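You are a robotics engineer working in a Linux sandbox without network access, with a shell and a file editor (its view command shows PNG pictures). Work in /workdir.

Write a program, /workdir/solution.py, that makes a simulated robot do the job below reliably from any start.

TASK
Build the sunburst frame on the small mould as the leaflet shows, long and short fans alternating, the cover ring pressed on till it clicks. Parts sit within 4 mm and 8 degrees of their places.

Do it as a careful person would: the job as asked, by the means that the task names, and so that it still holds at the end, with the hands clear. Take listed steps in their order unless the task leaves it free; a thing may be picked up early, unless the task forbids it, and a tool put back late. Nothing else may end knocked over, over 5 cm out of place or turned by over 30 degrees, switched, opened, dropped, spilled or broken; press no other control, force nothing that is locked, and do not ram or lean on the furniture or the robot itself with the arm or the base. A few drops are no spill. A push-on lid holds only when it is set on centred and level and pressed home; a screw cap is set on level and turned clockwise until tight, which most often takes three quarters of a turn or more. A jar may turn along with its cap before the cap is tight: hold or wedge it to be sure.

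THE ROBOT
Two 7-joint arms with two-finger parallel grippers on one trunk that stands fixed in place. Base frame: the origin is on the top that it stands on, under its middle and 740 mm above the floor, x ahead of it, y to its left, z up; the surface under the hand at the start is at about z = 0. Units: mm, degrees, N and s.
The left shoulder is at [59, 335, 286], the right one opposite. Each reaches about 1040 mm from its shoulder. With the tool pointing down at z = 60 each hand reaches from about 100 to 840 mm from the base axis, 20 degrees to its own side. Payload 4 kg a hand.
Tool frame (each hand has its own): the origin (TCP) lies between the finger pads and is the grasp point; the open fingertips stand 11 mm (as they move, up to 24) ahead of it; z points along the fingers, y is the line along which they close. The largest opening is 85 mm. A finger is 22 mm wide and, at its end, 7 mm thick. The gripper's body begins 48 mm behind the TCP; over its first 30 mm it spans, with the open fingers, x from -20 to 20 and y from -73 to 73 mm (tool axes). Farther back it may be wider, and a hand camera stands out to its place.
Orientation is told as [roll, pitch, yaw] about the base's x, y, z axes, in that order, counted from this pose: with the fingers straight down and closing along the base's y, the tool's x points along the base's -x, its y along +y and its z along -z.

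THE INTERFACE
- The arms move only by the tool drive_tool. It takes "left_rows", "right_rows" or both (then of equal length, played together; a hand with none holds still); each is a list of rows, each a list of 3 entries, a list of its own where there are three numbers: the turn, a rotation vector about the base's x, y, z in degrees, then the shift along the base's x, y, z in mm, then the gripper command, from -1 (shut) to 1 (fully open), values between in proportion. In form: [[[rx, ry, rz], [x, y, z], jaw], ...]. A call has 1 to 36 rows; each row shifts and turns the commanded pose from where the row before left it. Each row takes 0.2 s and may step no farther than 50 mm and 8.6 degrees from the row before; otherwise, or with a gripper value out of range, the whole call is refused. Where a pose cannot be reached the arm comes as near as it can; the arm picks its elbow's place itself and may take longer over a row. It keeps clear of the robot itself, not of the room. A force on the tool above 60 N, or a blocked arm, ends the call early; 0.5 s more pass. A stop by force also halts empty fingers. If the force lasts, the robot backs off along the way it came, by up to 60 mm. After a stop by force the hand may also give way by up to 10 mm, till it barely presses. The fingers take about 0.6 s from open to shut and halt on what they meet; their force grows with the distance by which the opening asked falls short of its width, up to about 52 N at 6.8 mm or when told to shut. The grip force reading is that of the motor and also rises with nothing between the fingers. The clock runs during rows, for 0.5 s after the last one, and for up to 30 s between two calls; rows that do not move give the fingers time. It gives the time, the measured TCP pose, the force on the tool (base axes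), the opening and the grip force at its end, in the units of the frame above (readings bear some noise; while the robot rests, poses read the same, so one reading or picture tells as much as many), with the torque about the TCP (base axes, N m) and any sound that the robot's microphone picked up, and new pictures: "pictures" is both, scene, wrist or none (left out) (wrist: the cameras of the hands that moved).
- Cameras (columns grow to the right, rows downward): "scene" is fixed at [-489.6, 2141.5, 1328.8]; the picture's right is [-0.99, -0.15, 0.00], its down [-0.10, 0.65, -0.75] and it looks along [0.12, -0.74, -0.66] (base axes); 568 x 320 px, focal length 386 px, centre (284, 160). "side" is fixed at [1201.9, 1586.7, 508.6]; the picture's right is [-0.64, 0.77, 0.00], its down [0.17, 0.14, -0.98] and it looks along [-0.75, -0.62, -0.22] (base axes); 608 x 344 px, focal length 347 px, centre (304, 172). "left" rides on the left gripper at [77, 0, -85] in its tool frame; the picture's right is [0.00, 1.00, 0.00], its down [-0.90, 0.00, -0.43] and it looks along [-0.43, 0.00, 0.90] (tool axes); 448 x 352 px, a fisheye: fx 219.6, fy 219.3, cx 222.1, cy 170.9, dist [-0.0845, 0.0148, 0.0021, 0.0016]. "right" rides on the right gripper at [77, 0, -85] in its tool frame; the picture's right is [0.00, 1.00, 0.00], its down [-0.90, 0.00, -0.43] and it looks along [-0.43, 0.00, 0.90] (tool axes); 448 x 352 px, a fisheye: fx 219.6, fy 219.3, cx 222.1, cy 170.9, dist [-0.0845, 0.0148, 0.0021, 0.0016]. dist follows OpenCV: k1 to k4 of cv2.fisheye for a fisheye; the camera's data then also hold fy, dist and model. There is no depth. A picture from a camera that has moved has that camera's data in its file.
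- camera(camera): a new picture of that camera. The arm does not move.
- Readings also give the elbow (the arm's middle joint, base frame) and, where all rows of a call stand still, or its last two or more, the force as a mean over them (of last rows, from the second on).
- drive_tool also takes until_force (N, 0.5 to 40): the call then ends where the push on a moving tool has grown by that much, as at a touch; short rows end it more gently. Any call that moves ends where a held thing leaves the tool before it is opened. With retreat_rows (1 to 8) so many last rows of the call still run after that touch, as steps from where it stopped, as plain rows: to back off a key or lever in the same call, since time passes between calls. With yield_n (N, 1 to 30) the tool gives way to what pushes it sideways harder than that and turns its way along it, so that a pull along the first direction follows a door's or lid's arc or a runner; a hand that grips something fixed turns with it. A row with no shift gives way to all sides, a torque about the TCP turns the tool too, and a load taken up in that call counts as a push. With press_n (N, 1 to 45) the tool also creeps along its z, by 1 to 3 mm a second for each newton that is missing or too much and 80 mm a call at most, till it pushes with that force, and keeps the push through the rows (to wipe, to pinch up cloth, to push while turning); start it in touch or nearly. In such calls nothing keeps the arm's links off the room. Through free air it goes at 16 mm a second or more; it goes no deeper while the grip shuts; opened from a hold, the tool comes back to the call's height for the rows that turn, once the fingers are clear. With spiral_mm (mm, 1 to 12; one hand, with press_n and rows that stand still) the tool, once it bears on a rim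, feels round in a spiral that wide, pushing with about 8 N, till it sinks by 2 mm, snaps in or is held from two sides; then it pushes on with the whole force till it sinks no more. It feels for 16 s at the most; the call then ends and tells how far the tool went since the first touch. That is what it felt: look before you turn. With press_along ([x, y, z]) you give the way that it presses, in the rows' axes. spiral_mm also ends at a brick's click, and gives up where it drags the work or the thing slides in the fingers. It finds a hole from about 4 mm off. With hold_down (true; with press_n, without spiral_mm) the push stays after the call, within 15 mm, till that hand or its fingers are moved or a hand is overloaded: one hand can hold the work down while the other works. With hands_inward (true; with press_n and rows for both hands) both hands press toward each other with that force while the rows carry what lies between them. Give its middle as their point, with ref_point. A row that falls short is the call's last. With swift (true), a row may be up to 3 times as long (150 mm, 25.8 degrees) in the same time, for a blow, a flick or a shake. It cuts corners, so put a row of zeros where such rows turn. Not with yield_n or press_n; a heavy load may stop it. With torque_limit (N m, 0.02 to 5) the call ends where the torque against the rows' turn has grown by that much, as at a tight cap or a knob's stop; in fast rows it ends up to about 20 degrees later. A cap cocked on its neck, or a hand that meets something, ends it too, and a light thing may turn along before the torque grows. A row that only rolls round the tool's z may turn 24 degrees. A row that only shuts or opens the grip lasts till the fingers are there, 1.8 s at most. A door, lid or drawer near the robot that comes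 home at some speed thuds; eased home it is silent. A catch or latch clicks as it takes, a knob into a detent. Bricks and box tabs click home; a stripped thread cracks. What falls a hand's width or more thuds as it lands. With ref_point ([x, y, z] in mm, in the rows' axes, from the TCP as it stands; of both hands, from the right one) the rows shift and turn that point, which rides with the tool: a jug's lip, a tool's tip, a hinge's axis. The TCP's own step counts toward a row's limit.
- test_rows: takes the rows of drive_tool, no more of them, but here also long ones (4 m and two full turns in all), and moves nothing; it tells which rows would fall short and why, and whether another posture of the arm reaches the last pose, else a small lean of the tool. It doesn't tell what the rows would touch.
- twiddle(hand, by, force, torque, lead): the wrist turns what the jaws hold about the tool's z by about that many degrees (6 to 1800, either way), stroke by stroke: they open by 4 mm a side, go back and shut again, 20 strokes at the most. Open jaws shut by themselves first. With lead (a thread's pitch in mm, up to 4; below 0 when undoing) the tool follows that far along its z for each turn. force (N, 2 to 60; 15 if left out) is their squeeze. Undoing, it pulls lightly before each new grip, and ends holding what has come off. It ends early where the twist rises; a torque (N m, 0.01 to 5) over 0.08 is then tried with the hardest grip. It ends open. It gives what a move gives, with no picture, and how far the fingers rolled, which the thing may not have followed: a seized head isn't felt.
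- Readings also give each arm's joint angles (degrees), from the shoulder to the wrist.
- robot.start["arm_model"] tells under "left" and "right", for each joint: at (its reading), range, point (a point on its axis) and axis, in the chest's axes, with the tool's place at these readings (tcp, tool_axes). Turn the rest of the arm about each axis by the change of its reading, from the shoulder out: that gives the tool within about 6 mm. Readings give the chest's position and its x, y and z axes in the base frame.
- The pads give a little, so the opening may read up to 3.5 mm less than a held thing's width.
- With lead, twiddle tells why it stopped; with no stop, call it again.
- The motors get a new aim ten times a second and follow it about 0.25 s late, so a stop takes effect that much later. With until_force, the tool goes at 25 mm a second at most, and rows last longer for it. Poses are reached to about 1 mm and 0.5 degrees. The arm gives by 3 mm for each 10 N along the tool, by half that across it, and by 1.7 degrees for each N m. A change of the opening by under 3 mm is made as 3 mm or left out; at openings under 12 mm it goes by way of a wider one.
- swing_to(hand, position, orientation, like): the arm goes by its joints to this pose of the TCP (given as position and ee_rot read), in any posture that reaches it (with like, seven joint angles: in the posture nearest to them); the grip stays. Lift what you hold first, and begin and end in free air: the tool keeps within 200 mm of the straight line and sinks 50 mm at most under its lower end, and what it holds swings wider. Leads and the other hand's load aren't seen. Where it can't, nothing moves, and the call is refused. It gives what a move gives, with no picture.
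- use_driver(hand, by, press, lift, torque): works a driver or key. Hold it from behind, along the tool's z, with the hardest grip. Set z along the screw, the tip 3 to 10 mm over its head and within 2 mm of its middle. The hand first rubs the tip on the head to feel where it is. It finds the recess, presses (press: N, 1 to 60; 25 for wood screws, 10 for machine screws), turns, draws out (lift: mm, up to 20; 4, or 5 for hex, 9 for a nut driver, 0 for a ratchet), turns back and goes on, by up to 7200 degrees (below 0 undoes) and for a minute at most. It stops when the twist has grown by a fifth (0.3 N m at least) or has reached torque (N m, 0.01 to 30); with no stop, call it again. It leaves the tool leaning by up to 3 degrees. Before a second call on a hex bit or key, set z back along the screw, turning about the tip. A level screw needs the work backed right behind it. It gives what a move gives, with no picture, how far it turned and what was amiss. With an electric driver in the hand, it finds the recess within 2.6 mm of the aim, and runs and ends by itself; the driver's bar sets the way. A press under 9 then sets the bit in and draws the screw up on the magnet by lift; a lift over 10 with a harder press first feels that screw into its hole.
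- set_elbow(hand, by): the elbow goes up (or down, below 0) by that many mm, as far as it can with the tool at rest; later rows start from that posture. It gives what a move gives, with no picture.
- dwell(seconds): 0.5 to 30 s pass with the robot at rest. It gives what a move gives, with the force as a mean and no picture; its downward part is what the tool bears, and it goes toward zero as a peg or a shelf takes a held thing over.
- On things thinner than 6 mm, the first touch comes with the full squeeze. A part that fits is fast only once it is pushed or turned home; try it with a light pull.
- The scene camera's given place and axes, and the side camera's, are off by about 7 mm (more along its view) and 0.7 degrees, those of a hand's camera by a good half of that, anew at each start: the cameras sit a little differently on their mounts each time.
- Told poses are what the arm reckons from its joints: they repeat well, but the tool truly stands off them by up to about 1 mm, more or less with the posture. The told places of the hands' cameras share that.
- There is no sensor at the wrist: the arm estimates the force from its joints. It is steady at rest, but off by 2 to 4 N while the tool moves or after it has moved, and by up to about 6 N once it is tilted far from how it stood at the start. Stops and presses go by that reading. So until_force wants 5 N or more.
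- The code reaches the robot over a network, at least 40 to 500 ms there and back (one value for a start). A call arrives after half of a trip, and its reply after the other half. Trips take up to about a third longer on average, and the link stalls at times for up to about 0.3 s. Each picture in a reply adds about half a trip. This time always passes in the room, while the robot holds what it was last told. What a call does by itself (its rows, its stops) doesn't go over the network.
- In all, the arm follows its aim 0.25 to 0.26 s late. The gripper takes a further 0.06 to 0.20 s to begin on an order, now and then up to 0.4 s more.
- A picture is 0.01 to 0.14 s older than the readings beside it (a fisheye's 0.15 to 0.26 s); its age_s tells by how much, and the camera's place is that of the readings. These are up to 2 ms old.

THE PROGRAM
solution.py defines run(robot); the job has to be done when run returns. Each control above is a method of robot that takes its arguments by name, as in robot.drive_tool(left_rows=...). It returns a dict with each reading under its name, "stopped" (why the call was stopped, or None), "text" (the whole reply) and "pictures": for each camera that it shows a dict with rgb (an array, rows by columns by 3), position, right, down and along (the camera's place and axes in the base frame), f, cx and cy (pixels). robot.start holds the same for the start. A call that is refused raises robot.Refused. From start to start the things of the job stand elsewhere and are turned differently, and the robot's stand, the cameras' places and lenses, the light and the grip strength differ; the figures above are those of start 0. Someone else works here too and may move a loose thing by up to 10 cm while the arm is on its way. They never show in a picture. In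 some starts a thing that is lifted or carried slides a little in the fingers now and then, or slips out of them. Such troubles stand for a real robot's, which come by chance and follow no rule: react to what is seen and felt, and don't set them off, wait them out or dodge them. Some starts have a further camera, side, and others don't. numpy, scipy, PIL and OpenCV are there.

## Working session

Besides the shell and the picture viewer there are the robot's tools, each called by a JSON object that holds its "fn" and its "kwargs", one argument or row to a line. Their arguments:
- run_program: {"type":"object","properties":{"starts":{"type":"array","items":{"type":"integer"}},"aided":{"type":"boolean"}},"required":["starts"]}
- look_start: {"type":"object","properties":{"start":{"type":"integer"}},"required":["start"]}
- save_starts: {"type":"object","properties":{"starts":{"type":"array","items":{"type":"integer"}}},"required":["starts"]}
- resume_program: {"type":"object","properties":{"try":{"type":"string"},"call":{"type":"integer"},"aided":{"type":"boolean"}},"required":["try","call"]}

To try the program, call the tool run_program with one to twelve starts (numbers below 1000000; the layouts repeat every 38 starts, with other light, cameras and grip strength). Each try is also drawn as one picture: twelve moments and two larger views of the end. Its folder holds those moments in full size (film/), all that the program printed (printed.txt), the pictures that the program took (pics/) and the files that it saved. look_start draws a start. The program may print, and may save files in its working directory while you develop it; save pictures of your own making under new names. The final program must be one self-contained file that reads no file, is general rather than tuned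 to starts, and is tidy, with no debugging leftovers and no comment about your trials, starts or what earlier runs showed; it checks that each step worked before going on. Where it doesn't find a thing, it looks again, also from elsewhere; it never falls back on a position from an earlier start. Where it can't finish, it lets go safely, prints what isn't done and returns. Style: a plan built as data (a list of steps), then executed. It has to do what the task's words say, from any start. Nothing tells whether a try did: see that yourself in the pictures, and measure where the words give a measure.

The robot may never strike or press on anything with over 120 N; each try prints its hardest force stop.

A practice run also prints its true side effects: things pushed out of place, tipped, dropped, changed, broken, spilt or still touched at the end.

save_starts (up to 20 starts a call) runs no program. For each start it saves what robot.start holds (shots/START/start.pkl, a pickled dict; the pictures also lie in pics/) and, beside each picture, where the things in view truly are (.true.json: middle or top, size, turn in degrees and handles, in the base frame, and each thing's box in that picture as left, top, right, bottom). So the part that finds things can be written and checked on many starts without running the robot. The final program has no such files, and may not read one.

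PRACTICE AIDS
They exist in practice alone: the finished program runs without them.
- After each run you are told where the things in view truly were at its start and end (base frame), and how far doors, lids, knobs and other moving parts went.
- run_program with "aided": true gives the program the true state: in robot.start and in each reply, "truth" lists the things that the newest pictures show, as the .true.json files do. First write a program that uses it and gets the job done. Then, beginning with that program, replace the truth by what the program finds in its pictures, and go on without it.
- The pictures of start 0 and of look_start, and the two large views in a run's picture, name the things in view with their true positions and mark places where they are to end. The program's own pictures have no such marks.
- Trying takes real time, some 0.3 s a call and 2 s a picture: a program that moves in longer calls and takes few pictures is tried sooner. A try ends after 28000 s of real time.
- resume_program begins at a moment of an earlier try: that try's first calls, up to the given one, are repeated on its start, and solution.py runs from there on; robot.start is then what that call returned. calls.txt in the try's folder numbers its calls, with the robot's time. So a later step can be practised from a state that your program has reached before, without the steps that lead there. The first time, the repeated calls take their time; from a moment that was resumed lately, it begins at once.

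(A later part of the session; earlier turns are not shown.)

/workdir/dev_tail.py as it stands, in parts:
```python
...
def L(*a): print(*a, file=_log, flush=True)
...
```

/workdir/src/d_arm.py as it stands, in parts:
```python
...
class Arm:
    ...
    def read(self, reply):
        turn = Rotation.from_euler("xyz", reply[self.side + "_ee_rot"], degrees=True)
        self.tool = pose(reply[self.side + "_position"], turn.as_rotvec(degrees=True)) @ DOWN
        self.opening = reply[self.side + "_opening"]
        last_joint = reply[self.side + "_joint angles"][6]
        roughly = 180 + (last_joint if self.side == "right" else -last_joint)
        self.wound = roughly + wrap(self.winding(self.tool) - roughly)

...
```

```bash
cd /workdir && cat > t42.py <<'EOF'
import re, sys, glob, numpy as np
def fans(lines):
    out=[]
    for l in lines:
        m=re.match(r'\s+measure sits (long|short) fan \[(\S+) (\S+) (\S+) y(\S+) t',l)
        if m: out.append((m[1],*map(float,m.groups()[1:])))
    return out
for b in sys.argv[1:]:
  for d in sorted(glob.glob(f'runs/{int(b):03d}_*')):
    try: L=open(d+'/log.txt').read().split('\n')
    except: continue
    ins=[i for i,l in enumerate(L) if l.startswith('inspect')]
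    if len(ins)<2: continue
    a,c=ins[-2],ins[-1]
    A,C=fans(L[a:c])[:16],fans(L[c:])[:16]
    if len(A)<16 or len(C)<16: continue
    res=[]
    for k,x,y,z,yaw in C:
        o=min(A,key=lambda f:abs((f[4]-yaw+180)%360-180))
        u=np.array([np.cos(np.radians(yaw)),np.sin(np.radians(yaw))])
        res.append((round(yaw/22.5)%16, (np.array([x,y])-o[1:3])@u, z))
    res.sort()
    pr=[l for l in L[a:c] if 'press_n' in l or ('snap' in l)]
    last=pr[-1]
    m=re.search(r'([lr]) n\d+ (\S*) ?\[(\S+), (\S+), (\S+)\] \[(\S+), (\S+), (\S+)\] Fz (\S+)',last)
    print(d[5:], m[1], m[2], 'yaw',m[8], 'dr', ' '.join(f'{r[1]:4.1f}' for r in res), 'max %.1f'%max(r[1] for r in res))
EOF
python3 t42.py 26 27 28 29 31
```

```text
026_start194 r press_n=35 yaw -157.3 dr -0.1  0.0 -0.4  0.2  0.1  0.4 -0.1 -0.0  0.3  0.5  0.2  1.2  0.7  0.7 -0.4  0.7 max 1.2
026_start197 r press_n=45 yaw -157.4 dr -1.0 -0.8 -0.3 -0.7 -0.0  0.7 -0.2  0.5  1.0  1.5  0.2  0.7 -0.1 -0.1 -1.3 -0.9 max 1.5
026_start200 r press_n=35 yaw -157.7 dr -0.1  1.1  0.9  1.6  1.4  1.6  0.2  1.4  2.6  1.8 -0.7  0.5 -0.4 -0.4 -0.8 -0.2 max 2.6
026_start203 r press_n=25 yaw -157.2 dr -1.0 -0.8 -0.6 -0.1  0.1 -0.3 -0.6 -0.4 -0.8 -0.6 -0.3  0.7  0.1  1.2 -1.1  0.2 max 1.2
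026_start216 r press_n=25 yaw -157.7 dr -0.9 -0.5 -0.5 -0.3 -0.1 -0.2 -0.1 -0.6  0.4 -1.1 -1.9 -1.5 -1.4 -1.3 -0.5 -0.4 max 0.4
026_start217 r press_n=25 yaw -157.7 dr  2.2  1.4  0.9  1.3  0.4  0.2 -0.9 -1.5 -1.3 -1.3 -1.0 -0.8 -0.2  0.3  0.8  2.2 max 2.2
026_start218 r press_n=25 yaw -179.8 dr  0.9  1.3 -0.4  0.1  0.1 -0.6 -0.6  0.4 -0.1  0.3  0.3  0.5 -0.5 -0.1  0.1  1.9 max 1.9
026_start219 r press_n=45 yaw -157.5 dr -0.9 -0.1  0.4  1.1  1.1  0.7 -0.6 -0.2 -0.0 -0.4 -0.6 -0.6 -1.1 -0.9 -1.4 -0.4 max 1.1
026_start221 r press_n=35 yaw -157.4 dr  0.3  0.1  0.2  0.1 -0.1 -0.2 -1.1 -0.3  0.3  0.1 -0.4  0.7  1.3  0.8  1.1  1.3 max 1.3
026_start223 r press_n=35 yaw -157.6 dr -1.4 -0.7 -0.5  0.1 -0.6 -0.8 -1.5 -0.3 -0.7  0.4 -0.9  0.4  0.4  0.4 -0.2 -0.3 max 0.4
026_start224 r press_n=35 yaw -157.5 dr -0.2 -0.2 -0.7 -0.3 -1.1 -0.6 -1.2 -0.7 -0.9 -0.1 -0.6  0.1 -0.6 -0.1 -0.5 -0.3 max 0.1
026_start256 r press_n=35 yaw -179.8 dr  0.6  1.4  1.8  2.2  0.8  0.8 -0.1 -0.3 -0.7 -1.2 -1.9 -1.3 -1.7 -1.4 -0.9 -0.1 max 2.2
027_start188 r press_n=25 yaw -157.6 dr -0.6 -0.7 -0.9 -0.1 -0.3 -0.1 -0.9 -0.3 -0.3 -0.6 -1.7 -0.5 -0.6 -0.2 -0.7  0.5 max 0.5
027_start189 r press_n=45 yaw -157.4 dr -0.6 -1.0 -0.2 -0.1  0.3 -0.2 -0.1 -0.3 -0.3  0.5 -0.3  0.5 -1.6 -1.0 -1.8 -1.4 max 0.5
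027_start190 r press_n=25 yaw -157.6 dr -0.3 -0.5 -0.1 -1.0 -0.2 -0.4 -0.6 -0.2 -1.6 -1.3 -1.6 -1.8 -1.6 -1.4 -0.8 -0.6 max -0.1
027_start191 r press_n=35 yaw -157.6 dr  1.7  2.9  2.2  1.7  1.0  0.5 -1.5 -2.4 -1.5 -1.9 -1.0 -0.6 -0.8 -0.2  0.7  1.2 max 2.9
027_start192 r press_n=45 yaw -157.5 dr  1.3  0.6 -0.1  0.3 -0.1  0.3 -0.6  0.4  1.5  1.5  0.3  0.0 -0.8 -0.1  0.3  0.5 max 1.5
027_start193 r press_n=35 yaw -157.4 dr  1.3  1.6  0.9  0.0 -0.4 -0.3 -0.7 -0.1  1.3 -0.5 -1.2 -0.3 -0.8 -0.2  0.1  1.0 max 1.6
027_start195 r press_n=45 yaw -157.4 dr  0.4  0.6  1.4  1.0  0.4  0.5 -0.5 -1.7 -1.5 -2.0 -2.0 -1.8 -0.9 -1.0 -1.3 -0.2 max 1.4
027_start196 r press_n=35 yaw -157.7 dr -0.3  0.3  0.8  0.2 -0.7 -1.4 -1.7 -1.0 -0.9 -1.2 -1.6 -1.1 -1.0 -0.5 -0.1  0.9 max 0.9
027_start198 r press_n=35 yaw -157.2 dr -1.3 -1.6 -0.7 -0.6 -0.7 -0.3 -0.6 -0.8 -0.5 -0.8 -0.4 -0.6 -0.1 -0.6 -1.1 -0.6 max -0.1
027_start199 r press_n=45 yaw -157.6 dr  2.1  1.0  1.8  1.8  1.1  0.6 -0.2 -0.5 -1.3 -1.2 -1.0  0.3 -0.0  0.9  0.9  1.6 max 2.1
027_start294 r press_n=35 yaw -180.0 dr -0.5 -0.4  0.4 -0.0 -0.3 -1.3 -0.8 -1.3 -1.5 -0.7 -1.3 -0.2 -1.3 -0.0 -0.9  0.3 max 0.4
027_start332 r press_n=25 yaw 179.9 dr  0.5  0.7  0.1  0.7  0.4  0.0 -0.9 -0.3 -0.5 -0.3 -0.2  1.2  1.6  1.7  1.1  1.0 max 1.7
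028_start400 r press_n=45 yaw -157.7 dr -0.5 -0.7 -1.1 -0.4 -0.8 -0.5 -1.3 -0.7 -0.5 -1.4 -1.3 -1.3 -2.5 -1.8 -1.4  0.1 max 0.1
028_start401 r press_n=35 yaw -157.2 dr -0.0 -0.1 -0.1  0.1  0.5  0.1 -0.6 -0.6 -0.6 -0.7 -0.7 -0.5 -0.5  0.4 -0.4  0.1 max 0.5
028_start402 r press_n=35 yaw -157.2 dr -0.2  0.6  0.4  1.1 -0.2  0.4 -0.8  0.2 -0.8 -0.8 -1.1 -0.9 -1.1  0.2 -0.7  0.5 max 1.1
028_start403 r press_n=35 yaw -157.6 dr -0.0  0.6 -0.1  0.1  0.1 -0.2 -1.3 -0.9 -0.1  0.6  0.1 -0.6 -1.1 -0.2  0.5  0.6 max 0.6
028_start404 r press_n=45 yaw -157.2 dr  0.8  2.5 -1.2 -1.0 -1.4 -0.9 -1.3 -0.4  0.3 -0.3 -0.5  0.5  0.2  0.0 -0.3  0.6 max 2.5
028_start405 r press_n=35 yaw -157.5 dr  0.9  1.3 -0.1  0.9 -0.5  0.2 -0.7  0.0 -0.5 -0.0  0.1  0.7 -0.2  1.5  0.9  1.7 max 1.7
028_start406 r press_n=35 yaw -157.5 dr  0.2 -0.4 -0.6 -0.0  0.2 -1.2 -1.9 -1.8 -1.8 -1.5 -1.2 -1.3 -0.8 -1.2 -0.2  0.7 max 0.7
028_start407 r press_n=25 yaw -156.9 dr  0.9  1.0  0.2  1.0  0.4  0.8 -0.4 -0.7 -0.7 -0.7 -1.1 -0.3 -0.1  0.8  0.4  1.2 max 1.2
028_start408 r press_n=35 yaw -179.9 dr  0.3  1.9  0.5  1.5  0.2  1.0 -1.5 -1.0 -1.7 -1.2 -2.1 -1.2 -1.6 -1.4 -0.8  0.3 max 1.9
028_start409 r press_n=25 yaw -157.2 dr  0.7  0.2  0.6  0.9  0.2 -0.1 -1.2 -1.0 -0.3 -0.0 -0.7 -1.2 -1.0 -0.4  0.1  0.5 max 0.9
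028_start410 r press_n=35 yaw -157.5 dr -0.2  0.9  0.2  0.1 -0.4 -0.5 -1.5 -1.1 -1.2 -2.2 -2.9 -1.6 -2.2 -1.6 -1.3 -0.4 max 0.9
028_start411 r press_n=25 yaw -157.1 dr -0.3 -0.1 -0.4 -0.4 -0.2 -0.8 -0.3 -0.2 -0.2 -0.6 -0.6 -1.0 -1.2 -1.1 -0.7 -0.0 max -0.0
029_start189 r press_n=45 yaw -157.1 dr  0.1  0.2  0.5  1.0  1.0  1.2  0.1  0.9  0.6  0.5 -0.6  0.1 -1.6 -1.5 -1.0  0.3 max 1.2
029_start193 r press_n=35 yaw -157.6 dr -0.2 -0.3 -0.1  0.2  0.2 -0.8 -1.7 -1.1 -1.1 -0.1 -2.0 -0.4 -0.8 -1.0 -0.4  0.6 max 0.6
029_start332 r press_n=25 yaw 179.8 dr -0.0 -0.0 -0.6  1.1  0.6  0.4 -0.9 -0.4 -0.9 -0.4 -0.6 -0.2  1.1  1.3  0.6  0.6 max 1.3
029_start412 r press_n=35 yaw -157.3 dr -0.5  0.4  0.3  0.1 -0.5 -0.7 -1.3 -1.4 -0.9 -1.4 -1.7 -1.6 -1.4 -2.2 -0.4  0.0 max 0.4
029_start413 r press_n=35 yaw -157.5 dr -1.5 -0.9 -1.2  1.5 -1.3 -1.2 -1.6  0.1 -1.4 -1.0 -0.2  0.3  0.1 -0.9 -1.1 -1.1 max 1.5
029_start414 r press_n=35 yaw -157.5 dr  1.6  1.6  1.2  0.6  0.2 -0.4 -1.1 -1.3 -1.5 -1.3 -1.3 -0.5 -0.4  0.5  0.2  1.4 max 1.6
029_start415 r press_n=25 yaw -157.3 dr  0.2  0.2  1.2  0.3 -0.8 -0.0 -0.8  0.5  0.1  0.1 -0.3 -0.3 -0.3  1.0  1.3  2.6 max 2.6
029_start416 r press_n=35 yaw -157.2 dr  1.2  1.6  2.5  2.5  1.8  1.7  0.6 -0.3 -0.9 -1.9 -1.8 -2.2 -1.5 -1.3 -0.8 -0.3 max 2.5
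029_start417 r press_n=25 yaw -157.2 dr -0.3 -0.7 -0.9 -0.5 -0.3 -0.3 -0.5 -0.3 -0.0  0.6 -0.5 -0.0 -0.5 -0.3 -1.0  0.1 max 0.6
029_start422 r press_n=35 yaw -157.4 dr  1.6  0.8  0.8  0.4  0.3 -0.5 -0.2 -0.4  0.9  0.4  0.7 -0.3 -1.6 -1.2 -0.3  1.2 max 1.6
029_start425 r press_n=45 yaw -157.6 dr -0.8 -1.1 -0.1 -0.2  0.2 -0.6 -0.7 -1.0 -0.7 -0.4 -1.0 -1.4 -0.7 -1.0 -1.4 -0.9 max 0.2
029_start428 r press_n=25 yaw -157.5 dr -0.2 -0.6 -0.9  0.4 -0.6 -0.2 -1.3 -0.8 -0.3  0.2  0.6  0.1  0.6  0.5 -0.2 -0.9 max 0.6
031_start500 r press_n=25 yaw -157.6 dr -0.4 -1.0 -0.4 -0.1 -0.6 -1.6 -0.9 -1.4 -0.9 -0.7 -1.1 -1.2 -1.0 -1.1 -0.8 -0.2 max -0.1
031_start501 r press_n=25 yaw -156.9 dr  0.4  0.7  0.2  0.5  0.2  0.3 -0.2 -0.7  2.5  2.9  1.8 -0.4 -2.4 -1.5 -1.6 -0.3 max 2.9
031_start502 r press_n=45 yaw -157.4 dr  0.2 -0.1 -0.7 -0.6 -0.3 -0.1 -1.2 -1.1 -0.5 -0.7 -0.3  0.5  1.0  0.4  0.4  0.7 max 1.0
031_start503 r press_n=25 yaw -157.6 dr -0.7 -0.4 -0.8 -0.1  0.4  1.1 -0.0 -0.1 -0.4 -0.6 -1.0 -0.9 -0.8 -1.7 -1.1 -1.4 max 1.1
031_start504 r press_n=35 yaw -157.3 dr -0.8  0.1  0.1  1.4  0.7  0.6 -0.7 -0.2 -0.9 -1.5 -1.1 -1.9 -2.3 -2.2 -2.1 -1.0 max 1.4
031_start505 r press_n=35 yaw -157.3 dr -1.3  1.1  0.4  0.6  1.2  1.6  1.2  1.4  1.3  0.7 -0.3 -0.8  0.7 -2.3 -0.1 -1.1 max 1.6
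031_start506 r press_n=45 yaw -157.4 dr  0.4 -0.2  0.9  0.7  0.1  0.0 -1.2 -0.7  0.4 -0.4 -0.4 -0.2  0.8  0.5  0.3  0.4 max 0.9
031_start507 r press_n=25 yaw -157.5 dr  0.8  0.8  0.3  1.5  0.4  0.5 -1.4 -1.3  0.2  0.8  0.4  0.5 -0.0  0.9  0.9  1.3 max 1.5
031_start508 r press_n=45 yaw -157.4 dr  1.9  1.4 -0.5 -0.7 -1.0  0.3  0.1  0.9 -0.1  0.7  0.4  0.5 -1.6 -0.8  0.1  3.1 max 3.1
031_start509 r press_n=25 yaw -157.1 dr  1.5  1.0  0.1 -0.3 -0.6 -1.5 -1.8 -1.7 -0.8 -0.0 -0.1  0.3 -0.7 -0.2  0.4  1.2 max 1.5
031_start510 r press_n=35 yaw -157.6 dr  0.5  0.2 -0.3  0.2 -0.6 -0.5 -0.6 -0.3  0.3  0.1 -0.1  0.2 -0.0  0.2  0.4  1.2 max 1.2
031_start511 r press_n=45 yaw -157.6 dr  0.2  0.4  0.4  1.1  0.1 -0.2 -1.7 -1.9 -2.0 -2.4 -2.2 -2.2 -2.4 -1.6 -1.2 -0.2 max 1.1
```

```bash
cd /workdir && for s in 501 505 508 510; do echo == $s; grep -n -A40 '^put cover' runs/031_start$s/log.txt | sed -n '1,22p' | cut -c1-150; done; ls runs/031_start508 runs/031_start508/film; ls runs/031_start508/pics | tail -12
```

```text
== 501
641:put cover ring 0 [0.0 -47.5 29.1 y22.8 t0.3]
642-  #398 t712 r n13 [572.7, -64.2, 130.3] [0.1, 0.3, -157.2] Fz 0.3 op 36.4  
643-  #399 camera {'camera': 'right'}
644-   measure in_hand cover ring [554.8 -19.8 102.1 y0.0 t0.0] d [0.4 0.6 1. ] [ 0. -0.  0.] sup 0.90
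645-  #400 t714 r n2 [571.9, -65.1, 126.5] [0.1, 0.3, -157.2] Fz -0.4 op 36.4  
646-  #401 t719 r n22 until_force=6 [572.6, -64.5, 99.8] [0.1, 0.3, -157.2] Fz 0.5 op 36.4 stopped in row 22 (right hand): the force on the tool chang
647-  #402 t720 r n2 [572.4, -64.6, 99.7] [0.1, 0.3, -157.2] Fz -0.8 op 48.3  
648-  #403 t722 r n4 [572.2, -65.1, 119.9] [0.1, 0.3, -157.2] Fz -2.0 op 48.3  
649-check cover ring 0
650-  #404 t723 r n2 [571.9, -64.9, 144.5] [0.1, 0.3, -157.2] Fz -0.8 op 48.3  
651-  #405 t725 r n5 [507.8, -40.5, 181.7] [0.1, 0.3, -157.2] Fz -0.5 op 60.5  
652-  #406 camera {'camera': 'right'}
653-   measure track slotted ring [554.2 -20.7 57.0 y90.6 t0.0] d [-0.2  0.1  0. ] [0.  0.  0.5] sup 0.17
654-   measure sits cover ring [553.8 -20.2 70.8 y90.1 t0.0] d [0.4 0.5 0.3] [ 0.  0. -0.] sup 0.95
655-  #407 t727 r n6 [554.0, -20.5, 111.4] [0.2, -0.1, -157.1] Fz 0.7 op 85.3  
656-  #408 t730 r n11 until_force=6 [554.2, -20.3, 101.0] [0.1, 0.0, -157.1] Fz 1.4 op 85.3 stopped in row 9 (right hand): the force on the tool chang
657-  #409 t732 r n10 press_n=15 [554.6, -19.8, 100.6] [0.1, 0.2, -157.1] Fz 14.9 op 85.7  
658-  #410 t735 r n10 press_n=25 [554.4, -19.2, 99.2] [0.2, 0.3, -156.9] Fz 25.1 op 85.7  {'heard': 'snap'}
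659-  #411 t737 r n5 [554.3, -21.9, 124.3] [-0.2, -0.2, -157.3] Fz -0.8 op 85.3  
660-inspect
661-  #412 t741 r n19 [571.9, 61.8, 181.6] [-0.1, -0.2, 77.4] Fz -0.8 op 85.3  
662-  #413 camera {'camera': 'right'}
== 505
627:put cover ring 0 [-0.2 -47.7 28.6 y22.4 t0.1]
628-  #383 t812 r n13 [573.6, -63.4, 129.1] [0.1, 0.0, -157.6] Fz -0.5 op 36.4  
629-  #384 camera {'camera': 'right'}
630-   measure in_hand cover ring [555.6 -19.0 100.3 y-0.0 t0.0] d [ 0.4  0.4 -0.1] [ 0.  -0.1 -0. ] sup 0.91
631-  #385 t814 r n2 [573.2, -64.2, 127.5] [0.1, 0.0, -157.6] Fz -0.6 op 36.4  
632-  #386 t819 r n22 until_force=6 [573.9, -63.9, 99.3] [0.1, 0.0, -157.6] Fz 0.9 op 36.4 stopped in row 22 (right hand): the force on the tool chang
633-  #387 t821 r n2 [573.9, -63.9, 99.2] [0.1, 0.0, -157.6] Fz 0.1 op 48.4  
634-  #388 t823 r n4 [573.5, -64.7, 119.0] [0.1, 0.0, -157.6] Fz -0.6 op 48.4  
635-check cover ring 0
636-  #389 t824 r n2 [573.2, -63.2, 144.5] [0.1, 0.0, -157.6] Fz -1.5 op 48.4  
637-  #390 t826 r n5 [508.8, -39.2, 182.2] [-0.3, 0.1, -157.5] Fz -0.1 op 60.5  
638-  #391 camera {'camera': 'right'}
639-   measure track slotted ring [550.0 -18.1 57.0 y90.2 t0.0] d [1.8 5.3 0. ] [0. 0. 0.] sup 0.26
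640-   measure sits cover ring [555.2 -19.3 70.5 y90.2 t0.0] d [0.6 0.1 0. ] [ 0.  0. -0.] sup 0.93
641-  #392 t829 r n6 [554.6, -19.6, 111.5] [-0.3, 0.1, -157.5] Fz 0.8 op 85.2  
642-  #393 t832 r n11 until_force=6 [555.0, -19.9, 100.5] [-0.1, 0.1, -157.6] Fz 1.6 op 85.2 stopped in row 9 (right hand): the force on the tool chan
643-  #394 t835 r n10 press_n=15 [555.4, -19.4, 100.3] [0.0, 0.2, -157.5] Fz 14.5 op 85.5  
644-  #395 t838 r n10 press_n=25 [555.6, -18.9, 100.1] [0.0, 0.4, -157.5] Fz 24.7 op 85.5  
645-  #396 t841 r n10 press_n=35 [555.3, -18.1, 98.9] [0.2, 0.5, -157.3] Fz 35.8 op 86.1  {'heard': 'snap'}
646-  #397 t843 r n5 [555.8, -22.1, 117.3] [0.0, -0.2, -157.7] Fz -1.2 op 85.2  
647-inspect
648-  #398 t848 r n19 [573.0, 64.0, 181.0] [-0.3, 0.0, 77.8] Fz 0.8 op 85.2  
== 508
627:put cover ring 0 [-0.0 -47.2 28.7 y22.5 t0.0]
628-  #383 t650 r n13 [573.1, -62.6, 129.0] [0.1, 0.0, -157.5] Fz -0.1 op 36.3  
629-  #384 camera {'camera': 'right'}
630-   measure in_hand cover ring [554.4 -17.2 100.9 y-0.0 t0.0] d [-0.6  1.8  0.7] [0.1 0.  0. ] sup 0.96
631-  #385 t651 r n2 [574.0, -64.5, 126.5] [0.1, 0.0, -157.5] Fz 0.6 op 36.3  
632-  #386 t656 r n22 until_force=6 [573.6, -64.7, 98.5] [0.0, 0.0, -157.5] Fz 3.0 op 36.3 stopped in row 20 (right hand): the force on the tool chang
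633-  #387 t657 r n2 [573.6, -64.7, 98.5] [0.0, 0.0, -157.5] Fz 2.7 op 48.4  
634-  #388 t659 r n4 [573.6, -64.7, 118.5] [0.0, -0.1, -157.6] Fz 0.4 op 48.4  
635-check cover ring 0
636-  #389 t660 r n2 [574.1, -64.6, 143.3] [0.0, 0.0, -157.6] Fz 0.1 op 48.4  
637-  #390 t661 r n5 [508.9, -38.1, 182.9] [0.3, -0.1, -157.6] Fz 0.9 op 60.5  
638-  #391 camera {'camera': 'right'}
639-   measure track slotted ring [464.1 19.2 57.0 y91.2 t0.0] d [38.  91.2  0. ] [0.  0.  1.5] sup 0.24
640-   measure sits cover ring [554.9 -19.2 71.7 y89.8 t0.0] d [-0.   0.1  1.2] [ 0.  0. -0.] sup 0.98
641-  #392 t664 r n6 [555.2, -19.0, 111.4] [0.3, -0.2, -157.6] Fz 0.2 op 85.0  
642-  #393 t666 r n11 until_force=6 [555.3, -18.7, 100.2] [0.2, -0.1, -157.6] Fz 2.6 op 85.0 stopped in row 8 (right hand): the force on the tool chan
643-  #394 t668 r n10 press_n=15 [555.4, -18.3, 100.0] [0.2, 0.2, -157.6] Fz 14.0 op 85.4  
644-  #395 t671 r n10 press_n=25 [555.6, -18.2, 99.9] [0.2, 0.3, -157.6] Fz 24.7 op 85.4  
645-  #396 t674 r n10 press_n=35 [555.9, -17.5, 99.7] [0.3, 0.5, -157.6] Fz 35.1 op 86.2  
646-  #397 t676 r n10 press_n=45 [555.7, -17.0, 98.5] [0.4, 0.5, -157.4] Fz 44.0 op 86.2  {'heard': 'snap'}
647-  #398 t678 r n5 [554.6, -21.5, 111.9] [-0.5, -0.4, -157.6] Fz 0.0 op 85.0  
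648-inspect
== 510
606:put cover ring 0 [-0.7 -47.9 28.4 y22.4 t0.1]
607-  #373 t648 r n13 [575.8, -62.9, 129.2] [0.1, -0.1, -157.6] Fz -1.3 op 36.3  
608-  #374 camera {'camera': 'right'}
609-   measure in_hand cover ring [558.8 -18.8 101.1 y0.0 t0.0] d [1.9 0.2 0.4] [ 0.1  0.  -0. ] sup 0.90
610-  #375 t649 r n2 [573.2, -63.3, 126.4] [0.1, -0.1, -157.6] Fz -1.1 op 36.3  
611-  #376 t654 r n22 until_force=6 [573.5, -63.2, 98.3] [0.0, -0.1, -157.6] Fz 2.0 op 36.3 stopped in row 21 (right hand): the force on the tool chan
612-  #377 t655 r n2 [573.5, -63.2, 98.3] [0.0, -0.1, -157.6] Fz 1.6 op 48.4  
613-  #378 t657 r n4 [573.4, -63.6, 118.8] [0.0, -0.1, -157.6] Fz 0.3 op 48.4  
614-check cover ring 0
615-  #379 t658 r n2 [573.2, -63.6, 143.5] [0.0, 0.0, -157.6] Fz 0.5 op 48.4  
616-  #380 t659 r n5 [509.7, -38.1, 182.2] [0.0, 0.0, -157.6] Fz 0.7 op 60.5  
617-  #381 camera {'camera': 'right'}
618-   measure track slotted ring [556.3 -20.4 57.0 y89.5 t0.0] d [-1.2 -0.4  0. ] [ 0.   0.  -0.2] sup 0.27
619-   measure sits cover ring [555.4 -19.1 70.8 y89.7 t0.0] d [0.1 0.6 0.3] [ 0.  0. -0.] sup 0.98
620-  #382 t662 r n6 [555.4, -19.0, 111.2] [0.1, -0.1, -157.6] Fz 0.9 op 85.0  
621-  #383 t664 r n11 until_force=6 [555.4, -19.0, 100.0] [0.0, -0.1, -157.6] Fz 0.5 op 85.0 stopped in row 10 (right hand): the force on the tool cha
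622-  #384 t667 r n10 press_n=15 [555.7, -18.7, 99.8] [0.0, 0.0, -157.6] Fz 14.5 op 85.4  
623-  #385 t669 r n10 press_n=25 [555.8, -18.6, 99.7] [0.0, 0.2, -157.6] Fz 24.8 op 85.4  
624-  #386 t672 r n10 press_n=35 [555.6, -18.8, 98.5] [0.0, 0.2, -157.6] Fz 35.6 op 85.4  {'heard': 'snap'}
625-  #387 t674 r n5 [556.5, -20.1, 118.4] [0.0, 0.0, -157.6] Fz -1.8 op 85.0  
626-inspect
627-  #388 t678 r n19 [573.9, 64.5, 182.1] [0.1, -0.3, 77.6] Fz -0.5 op 85.0  
runs/031_start508:
calls.txt
film
film.png
log.txt
pics
printed.txt
replies.pkl
solution.py

runs/031_start508/film:
00_0s.png
01_37s.png
02_65s.png
03_100s.png
04_129s.png
05_166s.png
06_212s.png
07_262s.png
08_325s.png
09_450s.png
10_564s.png
11_701s.png
430_right.json
430_right.png
437_right.json
437_right.png
447_right.json
447_right.png
449_right.json
449_right.png
451_right.json
451_right.png
453_right.json
453_right.png
```

```bash
cd /workdir && ls runs/031_start508/pics/*.png | tail -14; ls runs/031_start501/pics/*.png | tail -14; cat mont.py; sed -n 1,84p src/b_outlines.py
```

```text
runs/031_start508/pics/402_left.png
runs/031_start508/pics/409_left.png
runs/031_start508/pics/411_left.png
runs/031_start508/pics/413_left.png
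runs/031_start508/pics/415_left.png
runs/031_start508/pics/417_left.png
runs/031_start508/pics/422_right.png
runs/031_start508/pics/424_right.png
runs/031_start508/pics/430_right.png
runs/031_start508/pics/437_right.png
runs/031_start508/pics/447_right.png
runs/031_start508/pics/449_right.png
runs/031_start508/pics/451_right.png
runs/031_start508/pics/453_right.png
runs/031_start501/pics/417_left.png
runs/031_start501/pics/425_left.png
runs/031_start501/pics/427_left.png
runs/031_start501/pics/429_left.png
runs/031_start501/pics/431_left.png
runs/031_start501/pics/433_left.png
runs/031_start501/pics/438_right.png
runs/031_start501/pics/440_right.png
runs/031_start501/pics/446_right.png
runs/031_start501/pics/453_right.png
runs/031_start501/pics/461_right.png
runs/031_start501/pics/463_right.png
runs/031_start501/pics/465_right.png
runs/031_start501/pics/467_right.png
import sys,pickle,cv2,numpy as np
out=sys.argv[1]; s=float(sys.argv[2]); cols=int(sys.argv[3]); ims=[]
for f in sys.argv[4:]:
    if f.endswith('.pkl'):
        c=pickle.load(open(f,'rb')); c=c[0] if isinstance(c,tuple) else c; i=np.ascontiguousarray(c['rgb'][...,::-1])
    else: i=cv2.imread(f)
    i=cv2.resize(i,None,fx=s,fy=s,interpolation=cv2.INTER_CUBIC); cv2.putText(i,f.split('/')[-1][:-4],(4,14),0,.5,(0,255,255),1); ims.append(i)
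h=max(i.shape[0] for i in ims); w=max(i.shape[1] for i in ims); rows=(len(ims)+cols-1)//cols
o=np.zeros((h*rows,w*cols,3),np.uint8)
for k,i in enumerate(ims): o[(k//cols)*h:(k//cols)*h+i.shape[0],(k%cols)*w:(k%cols)*w+i.shape[1]]=i
cv2.imwrite(out,o)
# ---------------------------------------------------------------- outlines of the parts

# A tint is two ways of weighing red, green and blue. A part is higher than what lies around it in
# at least one of them: in brightness where it is lit, and in hue where it lies in a shadow.
CREAM = ((-0.5, 2.0, -0.5), (-2.5, 2.5, 0.0))
STRAW = ((0.0, 1.25, -0.25), (0.75, 1.5, -2.0))
RED = ((1.75, -0.75, -0.75), (2.2, -0.9, -1.3))
BROWN = ((1.75, -0.6, -1.15), (1.5, -1.5, 0.0))
WOOD = ((1.0, 0.25, -0.25), (2.0, -0.5, -0.5))
UNCLEAR = np.nan
STEM = 5.7      # the radius of a fan's stem


class Outline:
    """A part's edges in its own frame, in short pieces that run from `point` by `tangent` either way.
    An edge lies `radius` beside its point, as a rod's does. Where the `wall` beneath an edge faces
    the camera, the edge shows that much lower. The part looks the same when turned by its `period`.
    At its `core` points it is either `red` or pale."""

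    def __init__(self, edges, middle=(0, 0, 0), period=0.0, core=(), red=False):
        self.point, self.tangent, self.outward, self.tint, self.radius, self.wall, self.group = (
            np.array(column, float) for column in zip(*edges))
        self.middle, self.period = np.array(middle, float), period
        self.core, self.red = np.reshape(core, (-1, 3)), red

    def attitudes(self, tilts):
        """The ways in which the part may be turned, if it tilts by one of these angles."""
        for yaw in np.arange(0, self.period or 1, 3.0):
            yield level((0, 0, 0), yaw)
            for tilt in tilts:
                for axis in (yaw + 90, yaw - 90) if self.period == 360 else range(0, 360, 30):
                    yield pose(turn=tilt * heading(axis)) @ level((0, 0, 0), yaw)


def circle(r, z, facing, tint, radius=0.0, wall=0.0, group=0, count=64):
    return [(r * heading(a) + z * Z, 2 * heading(a + 90), facing * heading(a), tint, radius, wall, group)
            for a in np.arange(count) * 360 / count]


def rod(start, end, parts, sides, tint, radius, group):
    along = unit(end - start)
    return [(start + part * (end - start), 2.4 * along, side * np.cross(Z, along), tint, radius, 0.0, group)
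            for part in parts for side in sides]


def mould_outline(rim=120.7, rim_z=-6.0, boss=33.9, boss_z=3.8):
    return Outline(circle(rim, rim_z, 1, BROWN, 2.0, UNCLEAR, count=96)
                   + circle(boss, boss_z, 1, BROWN, 0.7, UNCLEAR, 1))


def hoop_outline(r=110.0, z=6.0, tube=4.6):
    return Outline(circle(r, z, 1, STRAW, tube) + circle(r, z, -1, STRAW, tube, group=1))


def ring_outline(outer=41.7, inner=37.8, collar_z=16.2, slot=15.3, teeth=63.3, teeth_z=17.5):
    edges = circle(outer, collar_z, 1, CREAM, 1.8, UNCLEAR) + circle(inner, collar_z, -1, CREAM, 1.8, UNCLEAR)
    for angle in np.arange(16) * 22.5:
        out, across, tooth = heading(angle), heading(angle + 90), heading(angle + 11.25)
        edges += [(r * out + side * slot / 2 * across + teeth_z * Z, 2 * out, -side * across, WOOD, 0.0, 0.0, 1)
                  for r in (52, 58) for side in (-1, 1)]
        edges.append((teeth * tooth + teeth_z * Z, 2 * np.cross(Z, tooth), tooth, WOOD, 0.0, 0.0, 1))
    return Outline(edges, period=22.5)


def cover_outline(outer=63.5, inner=33.0, z=17.2, wall=8.5):
    return Outline(circle(outer, z, 1, CREAM, 2.0, wall) + circle(inner, z, -1, CREAM, 2.0, UNCLEAR, 1))


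def fan_outline(length, spread, stem_tint, tint, held=False, hidden=0, ray=1.9, root=4.5):
    """A fan with its butt at the origin and its rays along x, but for a `hidden` length of its stem."""
    edges = rod(0 * X, 54 * X, np.linspace(0.1, 0.9, 9), (-1, 1), stem_tint, STEM, 0)
    for y in (-3, -1.5, 0, 1.5, 3):
        rim = np.sqrt(STEM ** 2 - y ** 2)
        edges.append(((0, y, rim), 1.2 * Y, -X, stem_tint, 0.0, 2 * rim if held else UNCLEAR, 0))
    for place in (-1, -1 / 3, 1 / 3, 1):
        start, end = 54 * X + place * root * Y, length * X + place * spread * Y
        edges += rod(start, end, (0.55, 0.67, 0.79, 0.91), (-1, 1), tint, ray, 1)
        if abs(place) == 1:
            edges += rod(start, end, (0.2, 0.37), (place,), tint, ray, 1)
        edges += [(end, 0.8 * Y, X, tint, 0.8, 0.0, 1)] * 2
    core = [(x, 0, STEM / 2) for x in range(max(10, hidden), 50, 4)]
    return Outline([edge for edge in edges if edge[0][0] >= hidden], (length / 2, 0, 0), 360.0, core, tint is RED)
```

View /workdir/runs/031_start508/film.png

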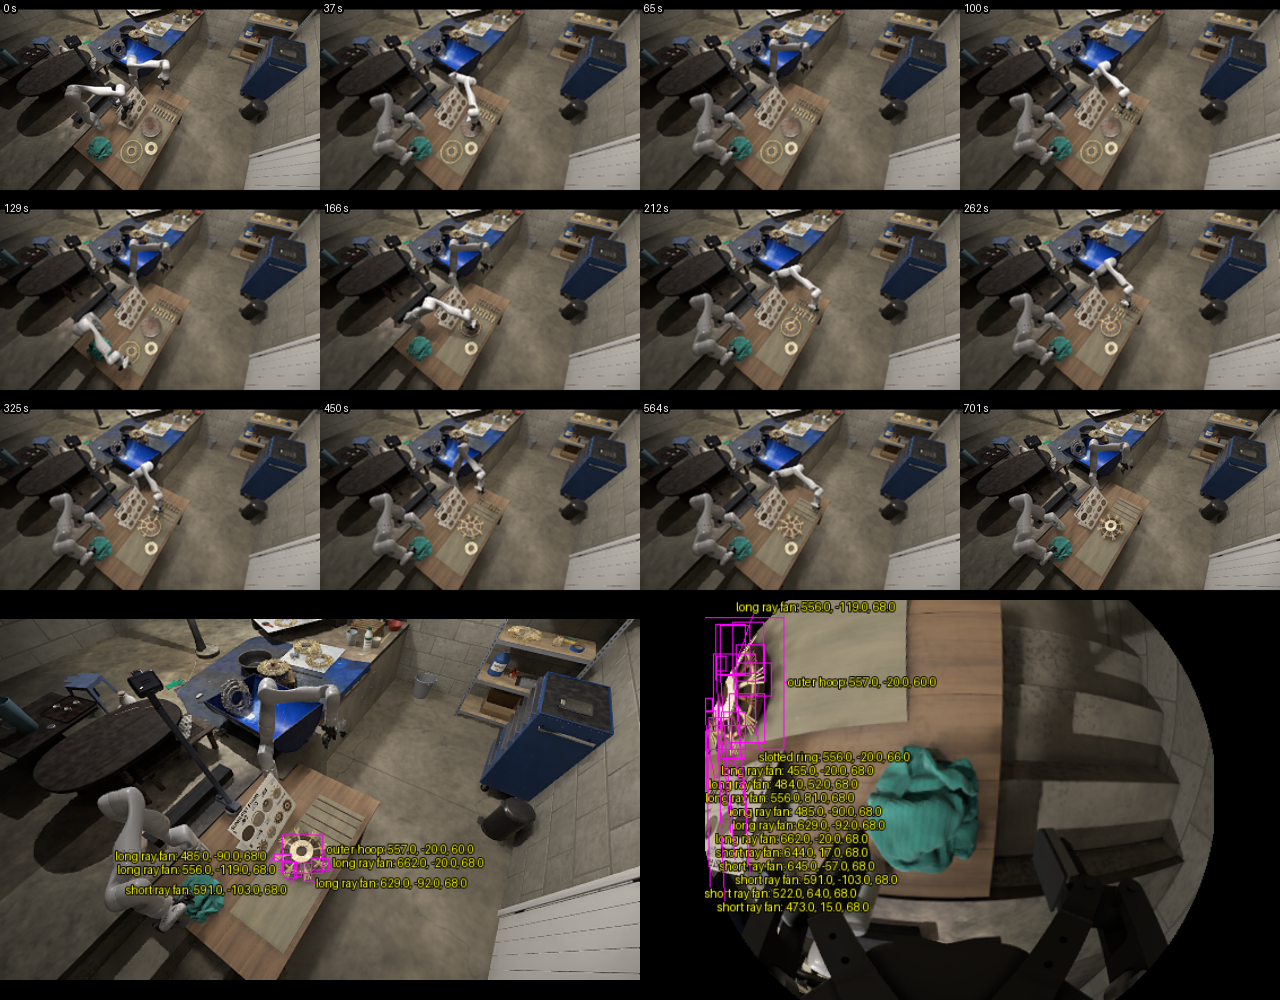

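```bash
cd /workdir && P=runs/031_start508/pics; python3 mont.py v/m508.png 1.5 2 $P/430_right.png $P/437_right.png $P/447_right.png $P/449_right.png; sed -n 1,213p src/c_vision.py
```

```text
# ---------------------------------------------------------------- seeing

EDGE_STEP = 0.07        # the least relative step in colour that counts as an edge
DARK = 8.0              # steps count for less where the picture is about this dark
FIELD = 1.02            # the usable half angle of a hand camera, in radians


def fingertip(opening):
    """How far the fingertips stand ahead of the TCP."""
    return np.interp(opening, [0, 25, 45, 65, 85], [23.3, 23.0, 20.9, 17.0, 10.1])


class View:
    """A hand camera's picture, with the hand's state and the camera's mounting error."""

    def __init__(self, picture, tool, opening, mount):
        axes = np.stack([picture[key] for key in ("right", "down", "along")], axis=1)
        self.told = pose(picture["position"])
        self.told[:3, :3] = Rotation.from_matrix(axes).as_matrix()
        self.camera = self.told @ mount
        self.tool, self.opening = tool, opening
        self.focal = np.array([picture["f"], picture.get("fy", picture["f"])])
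        self.centre = np.array([picture["cx"], picture["cy"]])
        self.lens = np.r_[1.0, picture["dist"]][::-1]
        self.colours = cv2.GaussianBlur(np.asarray(picture["rgb"], np.float32) + 2, (0, 0), 0.7)

    def project(self, points, camera=None):
        local = carry(inv(self.camera if camera is None else camera), points)
        across = norm(local[..., :2], axis=-1) + 1e-9
        angle = np.minimum(np.arctan2(across, local[..., 2]), 1.4)
        scale = angle * np.polyval(self.lens, angle ** 2) / across
        return self.centre + self.focal * local[..., :2] * scale[..., None]

    def shows(self, points):
        """Which points lie inside the picture and are not behind the gripper."""
        pixels = self.project(points)
        size = np.array(self.colours.shape[1::-1])
        seen = ((pixels > 4) & (pixels < size - 5)).all(-1)
        seen &= unit(points - self.camera[:3, 3]) @ self.camera[:3, 2] > np.cos(FIELD)
        local = carry(inv(self.tool), points)
        eye = (inv(self.tool) @ self.camera)[:3, 3]
        for x in (14, 0, -12):
            part = (eye[0] - x) / np.maximum(eye[0] - local[..., 0], 1e-6)
            out = abs(eye[1] + part * (local[..., 1] - eye[1])) - self.opening / 2
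            back = fingertip(self.opening) - eye[2] - part * (local[..., 2] - eye[2])
            pad = (back > -2) & (out > -1) & (out < 10)
            links = (back > 26) & (out > -1 - self.opening / 6) & (out < 12 + 2 * (back - 26))
            seen &= ~((part < 1) & (pad | links | (back > 76)))
        return seen

    def silhouette(self, outline, frame):
        """Where the outline's edges lie on the part as seen from here, and which ones show."""
        sight = unit(outline.point - carry(inv(frame), self.camera[:3, 3]))
        side = unit(np.cross(outline.tangent, sight))
        side *= np.sign((side * outline.outward).sum(1))[:, None]
        wall = np.where((sight * outline.outward).sum(1) < -0.03, outline.wall, 0.0)
        points = outline.point + side * outline.radius[:, None] - np.outer(np.nan_to_num(wall), Z)
        return points, side, ~np.isnan(wall) & self.shows(carry(frame, points))

    def edges(self, outline, frame, reach):
        """Looks up to `reach` pixels across each edge of the outline for that edge."""
        points, side, seen = self.silhouette(outline, frame)
        index, points, side = np.flatnonzero(seen), points[seen], side[seen]
        pixels = self.project(carry(frame, points))
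        along = self.project(carry(frame, points + outline.tangent[seen])) - pixels
        normal = unit(along)[:, ::-1] * [-1, 1]
        scale = ((self.project(carry(frame, points + side)) - pixels) * normal).sum(1)
        normal *= np.sign(scale)[:, None]
        offsets = np.arange(-reach - 2, reach + 2.1, 0.5)
        grid = (pixels[:, None, None] + offsets[:, None, None] * normal[:, None, None]
                + np.linspace(-1, 1, 5)[:, None] * along[:, None, None])
        values = np.stack([map_coordinates(self.colours[..., i], [grid[..., 1], grid[..., 0]], order=1,
                                           mode="nearest").mean(2) for i in range(3)], 1)
        usual = values.mean(2, keepdims=True)
        profile = outline.tint[seen] @ (values / usual) / (1 + DARK / usual.mean(1, keepdims=True))
        step = sum(np.roll(profile, i, 2) - np.roll(profile, -i, 2) for i in (1, 2, 3))[..., 3:-3] / 3
        before, here, after, offsets = step[..., :-2], step[..., 1:-1], step[..., 2:], offsets[4:-4]
        peaks = np.where((here >= before) & (here > after) & (here > EDGE_STEP), here, 0.0)
        exact = offsets + np.clip(0.25 * (before - after) / np.minimum(before - 2 * here + after, -1e-6), -0.25, 0.25)
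        weights = np.sqrt(np.minimum(peaks, 0.3)) * np.exp(-(offsets / reach) ** 2)
        best = (np.arange(len(index)),
                *np.divmod(np.argmax(weights.reshape(-1, 2 * len(offsets)), 1), len(offsets)))
        miss, found = exact[best], peaks[best] > 0
        close = found & (abs(miss) < np.maximum(1.2, abs(scale)))
        return Edges(self, points[found], (pixels + miss[:, None] * normal)[found], normal[found], index, index[close])


@dataclass
class Edges:
    """Points of a part, matched with the edges found for them in one view."""
    view: View
    points: np.ndarray
    pixels: np.ndarray
    normal: np.ndarray
    expected: np.ndarray    # the pieces of the outline that should show
    borne_out: np.ndarray   # those that do, at their places

    def errors(self, frame, camera=None):
        return ((self.view.project(carry(frame, self.points), camera) - self.pixels) * self.normal).sum(1)


def support(outline, frame, view):
    """How well the view bears out the outline's edges and its colour, from 0 to 1."""
    edges = view.edges(outline, frame, 2.0)
    if len(edges.expected) < 0.2 * len(outline.point):
        return 0.0
    expected, hits = outline.group[edges.expected], outline.group[edges.borne_out]
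    shares = [((hits == group).sum() + 1) / ((expected == group).sum() + 2) for group in set(expected)]
    result = np.prod(shares) ** (1 / len(shares))
    core = carry(frame, outline.core)
    columns, rows = np.rint(view.project(core[view.shows(core)])).astype(int).T
    if len(rows):
        redness = np.median(view.colours[rows, columns, 0] / view.colours[rows, columns, 1])
        result *= np.clip((redness - 1.13 if outline.red else 1.5 - redness) / 0.2, 0, 1)
    return result


def shows_winding(frame, view):
    """Whether the view shows the ribs of a fan's wound stem, next to the butt."""
    points = [[(x, y, STEM - 0.3) for y in (-2, 0, 2)] for x in np.arange(2, 20, 0.65)]
    columns, rows = view.project(carry(frame, points)).T
    light = np.log(map_coordinates(view.colours.sum(2), [rows, columns], order=1).mean(0))
    return np.median(abs(light[2:-2] - (light[:-4] + light[4:]) / 2)) > 0.045


def nudged(frame, change, pivot=(0, 0, 0)):
    """The pose, shifted and turned about a point of its own by six small numbers."""
    return frame @ pose(np.add(change[:3], pivot), change[3:]) @ pose(np.negative(pivot))


def fit(outline, frame, views, slack, reaches):
    """Fits a part's pose to the views; `slack` is how far it may shift and turn on each own axis."""
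    slack = np.asarray(slack, float)
    change = np.zeros(6)
    for reach in reaches:
        matches = [view.edges(outline, nudged(frame, change * slack, outline.middle), reach) for view in views]

        def errors(trial):
            moved = nudged(frame, trial * slack, outline.middle)
            return np.concatenate([match.errors(moved) for match in matches])

        for _ in range(3):
            error = errors(change)
            slope = np.stack([errors(change + 1e-3 * axis) - error for axis in np.eye(6)], 1) / 1e-3
            weighted = slope.T / (1 + (3 * error / reach) ** 2)
            change -= np.linalg.solve(weighted @ slope + np.eye(6), weighted @ error + change)
    return nudged(frame, change * slack, outline.middle)


def slopes(view, tint, points):
    """How clearly, and toward which side, the tint rises at each point of a level grid."""
    flat = cv2.remap(view.colours, view.project(points).astype(np.float32), None, cv2.INTER_LINEAR)
    flat = cv2.GaussianBlur(flat, (0, 0), 0.8)
    rises = np.stack(np.gradient(flat, axis=(0, 1)), -2) / (cv2.blur(flat, (7, 7)) + 2)[:, :, None]
    tinted = [rises @ weights for weights in np.reshape(tint, (2, 3))]
    return sum(rise / (0.04 + norm(rise, axis=-1, keepdims=True)) for rise in tinted) * view.shows(points)[..., None]


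def spot(outline, views, around, half, heights, tilts, most):
    """The poses within `half` of a place at which the views together look most like the outline."""
    cell = np.clip((views[0].camera[2, 3] - np.mean(heights)) / 170, 1.2, 2.0)
    offsets = outline.point + outline.outward * outline.radius[:, None] - outline.middle
    tints = [tuple(tint.flat) for tint in outline.tint]
    rim, size = int(norm(offsets, axis=1).max() / cell) + 2, 2 * int(half / cell)
    xs, ys = (around[i] + cell * (np.arange(size + 2 * rim) - rim - size / 2) for i in (0, 1))

    @lru_cache(maxsize=None)
    def layer(tint, z):
        """For 16 directions, how clearly each cell at this height shows an edge that faces that way."""
        grid = np.stack(np.broadcast_arrays(xs[:, None], ys[None, :], z), -1)
        slope = np.mean([slopes(view, tint, grid) for view in views], 0)
        return [(-50 * slope @ heading(22.5 * k)[:2]).astype(np.int16) for k in range(16)]

    frames = [at_height(attitude, z) for attitude in outline.attitudes(tilts) for z in heights]
    best, which = np.zeros((size, size), np.int16), np.zeros((size, size), int)
    for number, frame in enumerate(frames):
        points = carry(frame, offsets)
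        if points[:, 2].min() < 0 or points[:, 2].max() > 120:
            continue
        cells = (np.rint(points[:, :2] / cell).astype(int) + rim).tolist()
        ways = (np.rint(bearing(frame[:3, :3] @ outline.outward.T) / 22.5).astype(int) % 16).tolist()
        score = np.zeros_like(best)
        for tint, z, way, (i, j) in zip(tints, (points[:, 2] // 5 * 5 + 2.5).tolist(), ways, cells):
            score += layer(tint, z)[way][i:i + size, j:j + size]
        which[score > best] = number
        best = np.maximum(best, score)
    peaks = np.argwhere((best == maximum_filter(best, int(24 / cell))) & (best > 14 * len(offsets)))
    return [shifted(frames[which[i, j]], (xs[i + rim], ys[j + rim], 0)) @ pose(-outline.middle)
            for i, j in sorted(peaks, key=lambda peak: -best[tuple(peak)])[:most]]


def calibrate(outline, frame, views):
    """Finds a camera's mounting error, and the place of a level thing of known height, together."""
    slack = np.array([4, 4, 4, 0.5, 0.5, 0.5])
    change = np.zeros(8)

    def unpack(trial):
        return pose(trial[:3], trial[3:6]), shifted(frame, (trial[6], trial[7], 0))

    for reach in (10, 6, 3, 2, 1.5):
        matches = [view.edges(outline, unpack(change)[1], reach) for view in views]

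        def errors(trial):
            mount, moved = unpack(trial)
            return np.concatenate([match.errors(moved, match.view.told @ mount) for match in matches]
                                  + [trial[:6] / slack])

        change = least_squares(errors, change, loss="cauchy", f_scale=reach / 3, max_nfev=15).x
        for view in views:
            view.camera = view.told @ unpack(change)[0]
    return unpack(change)
```

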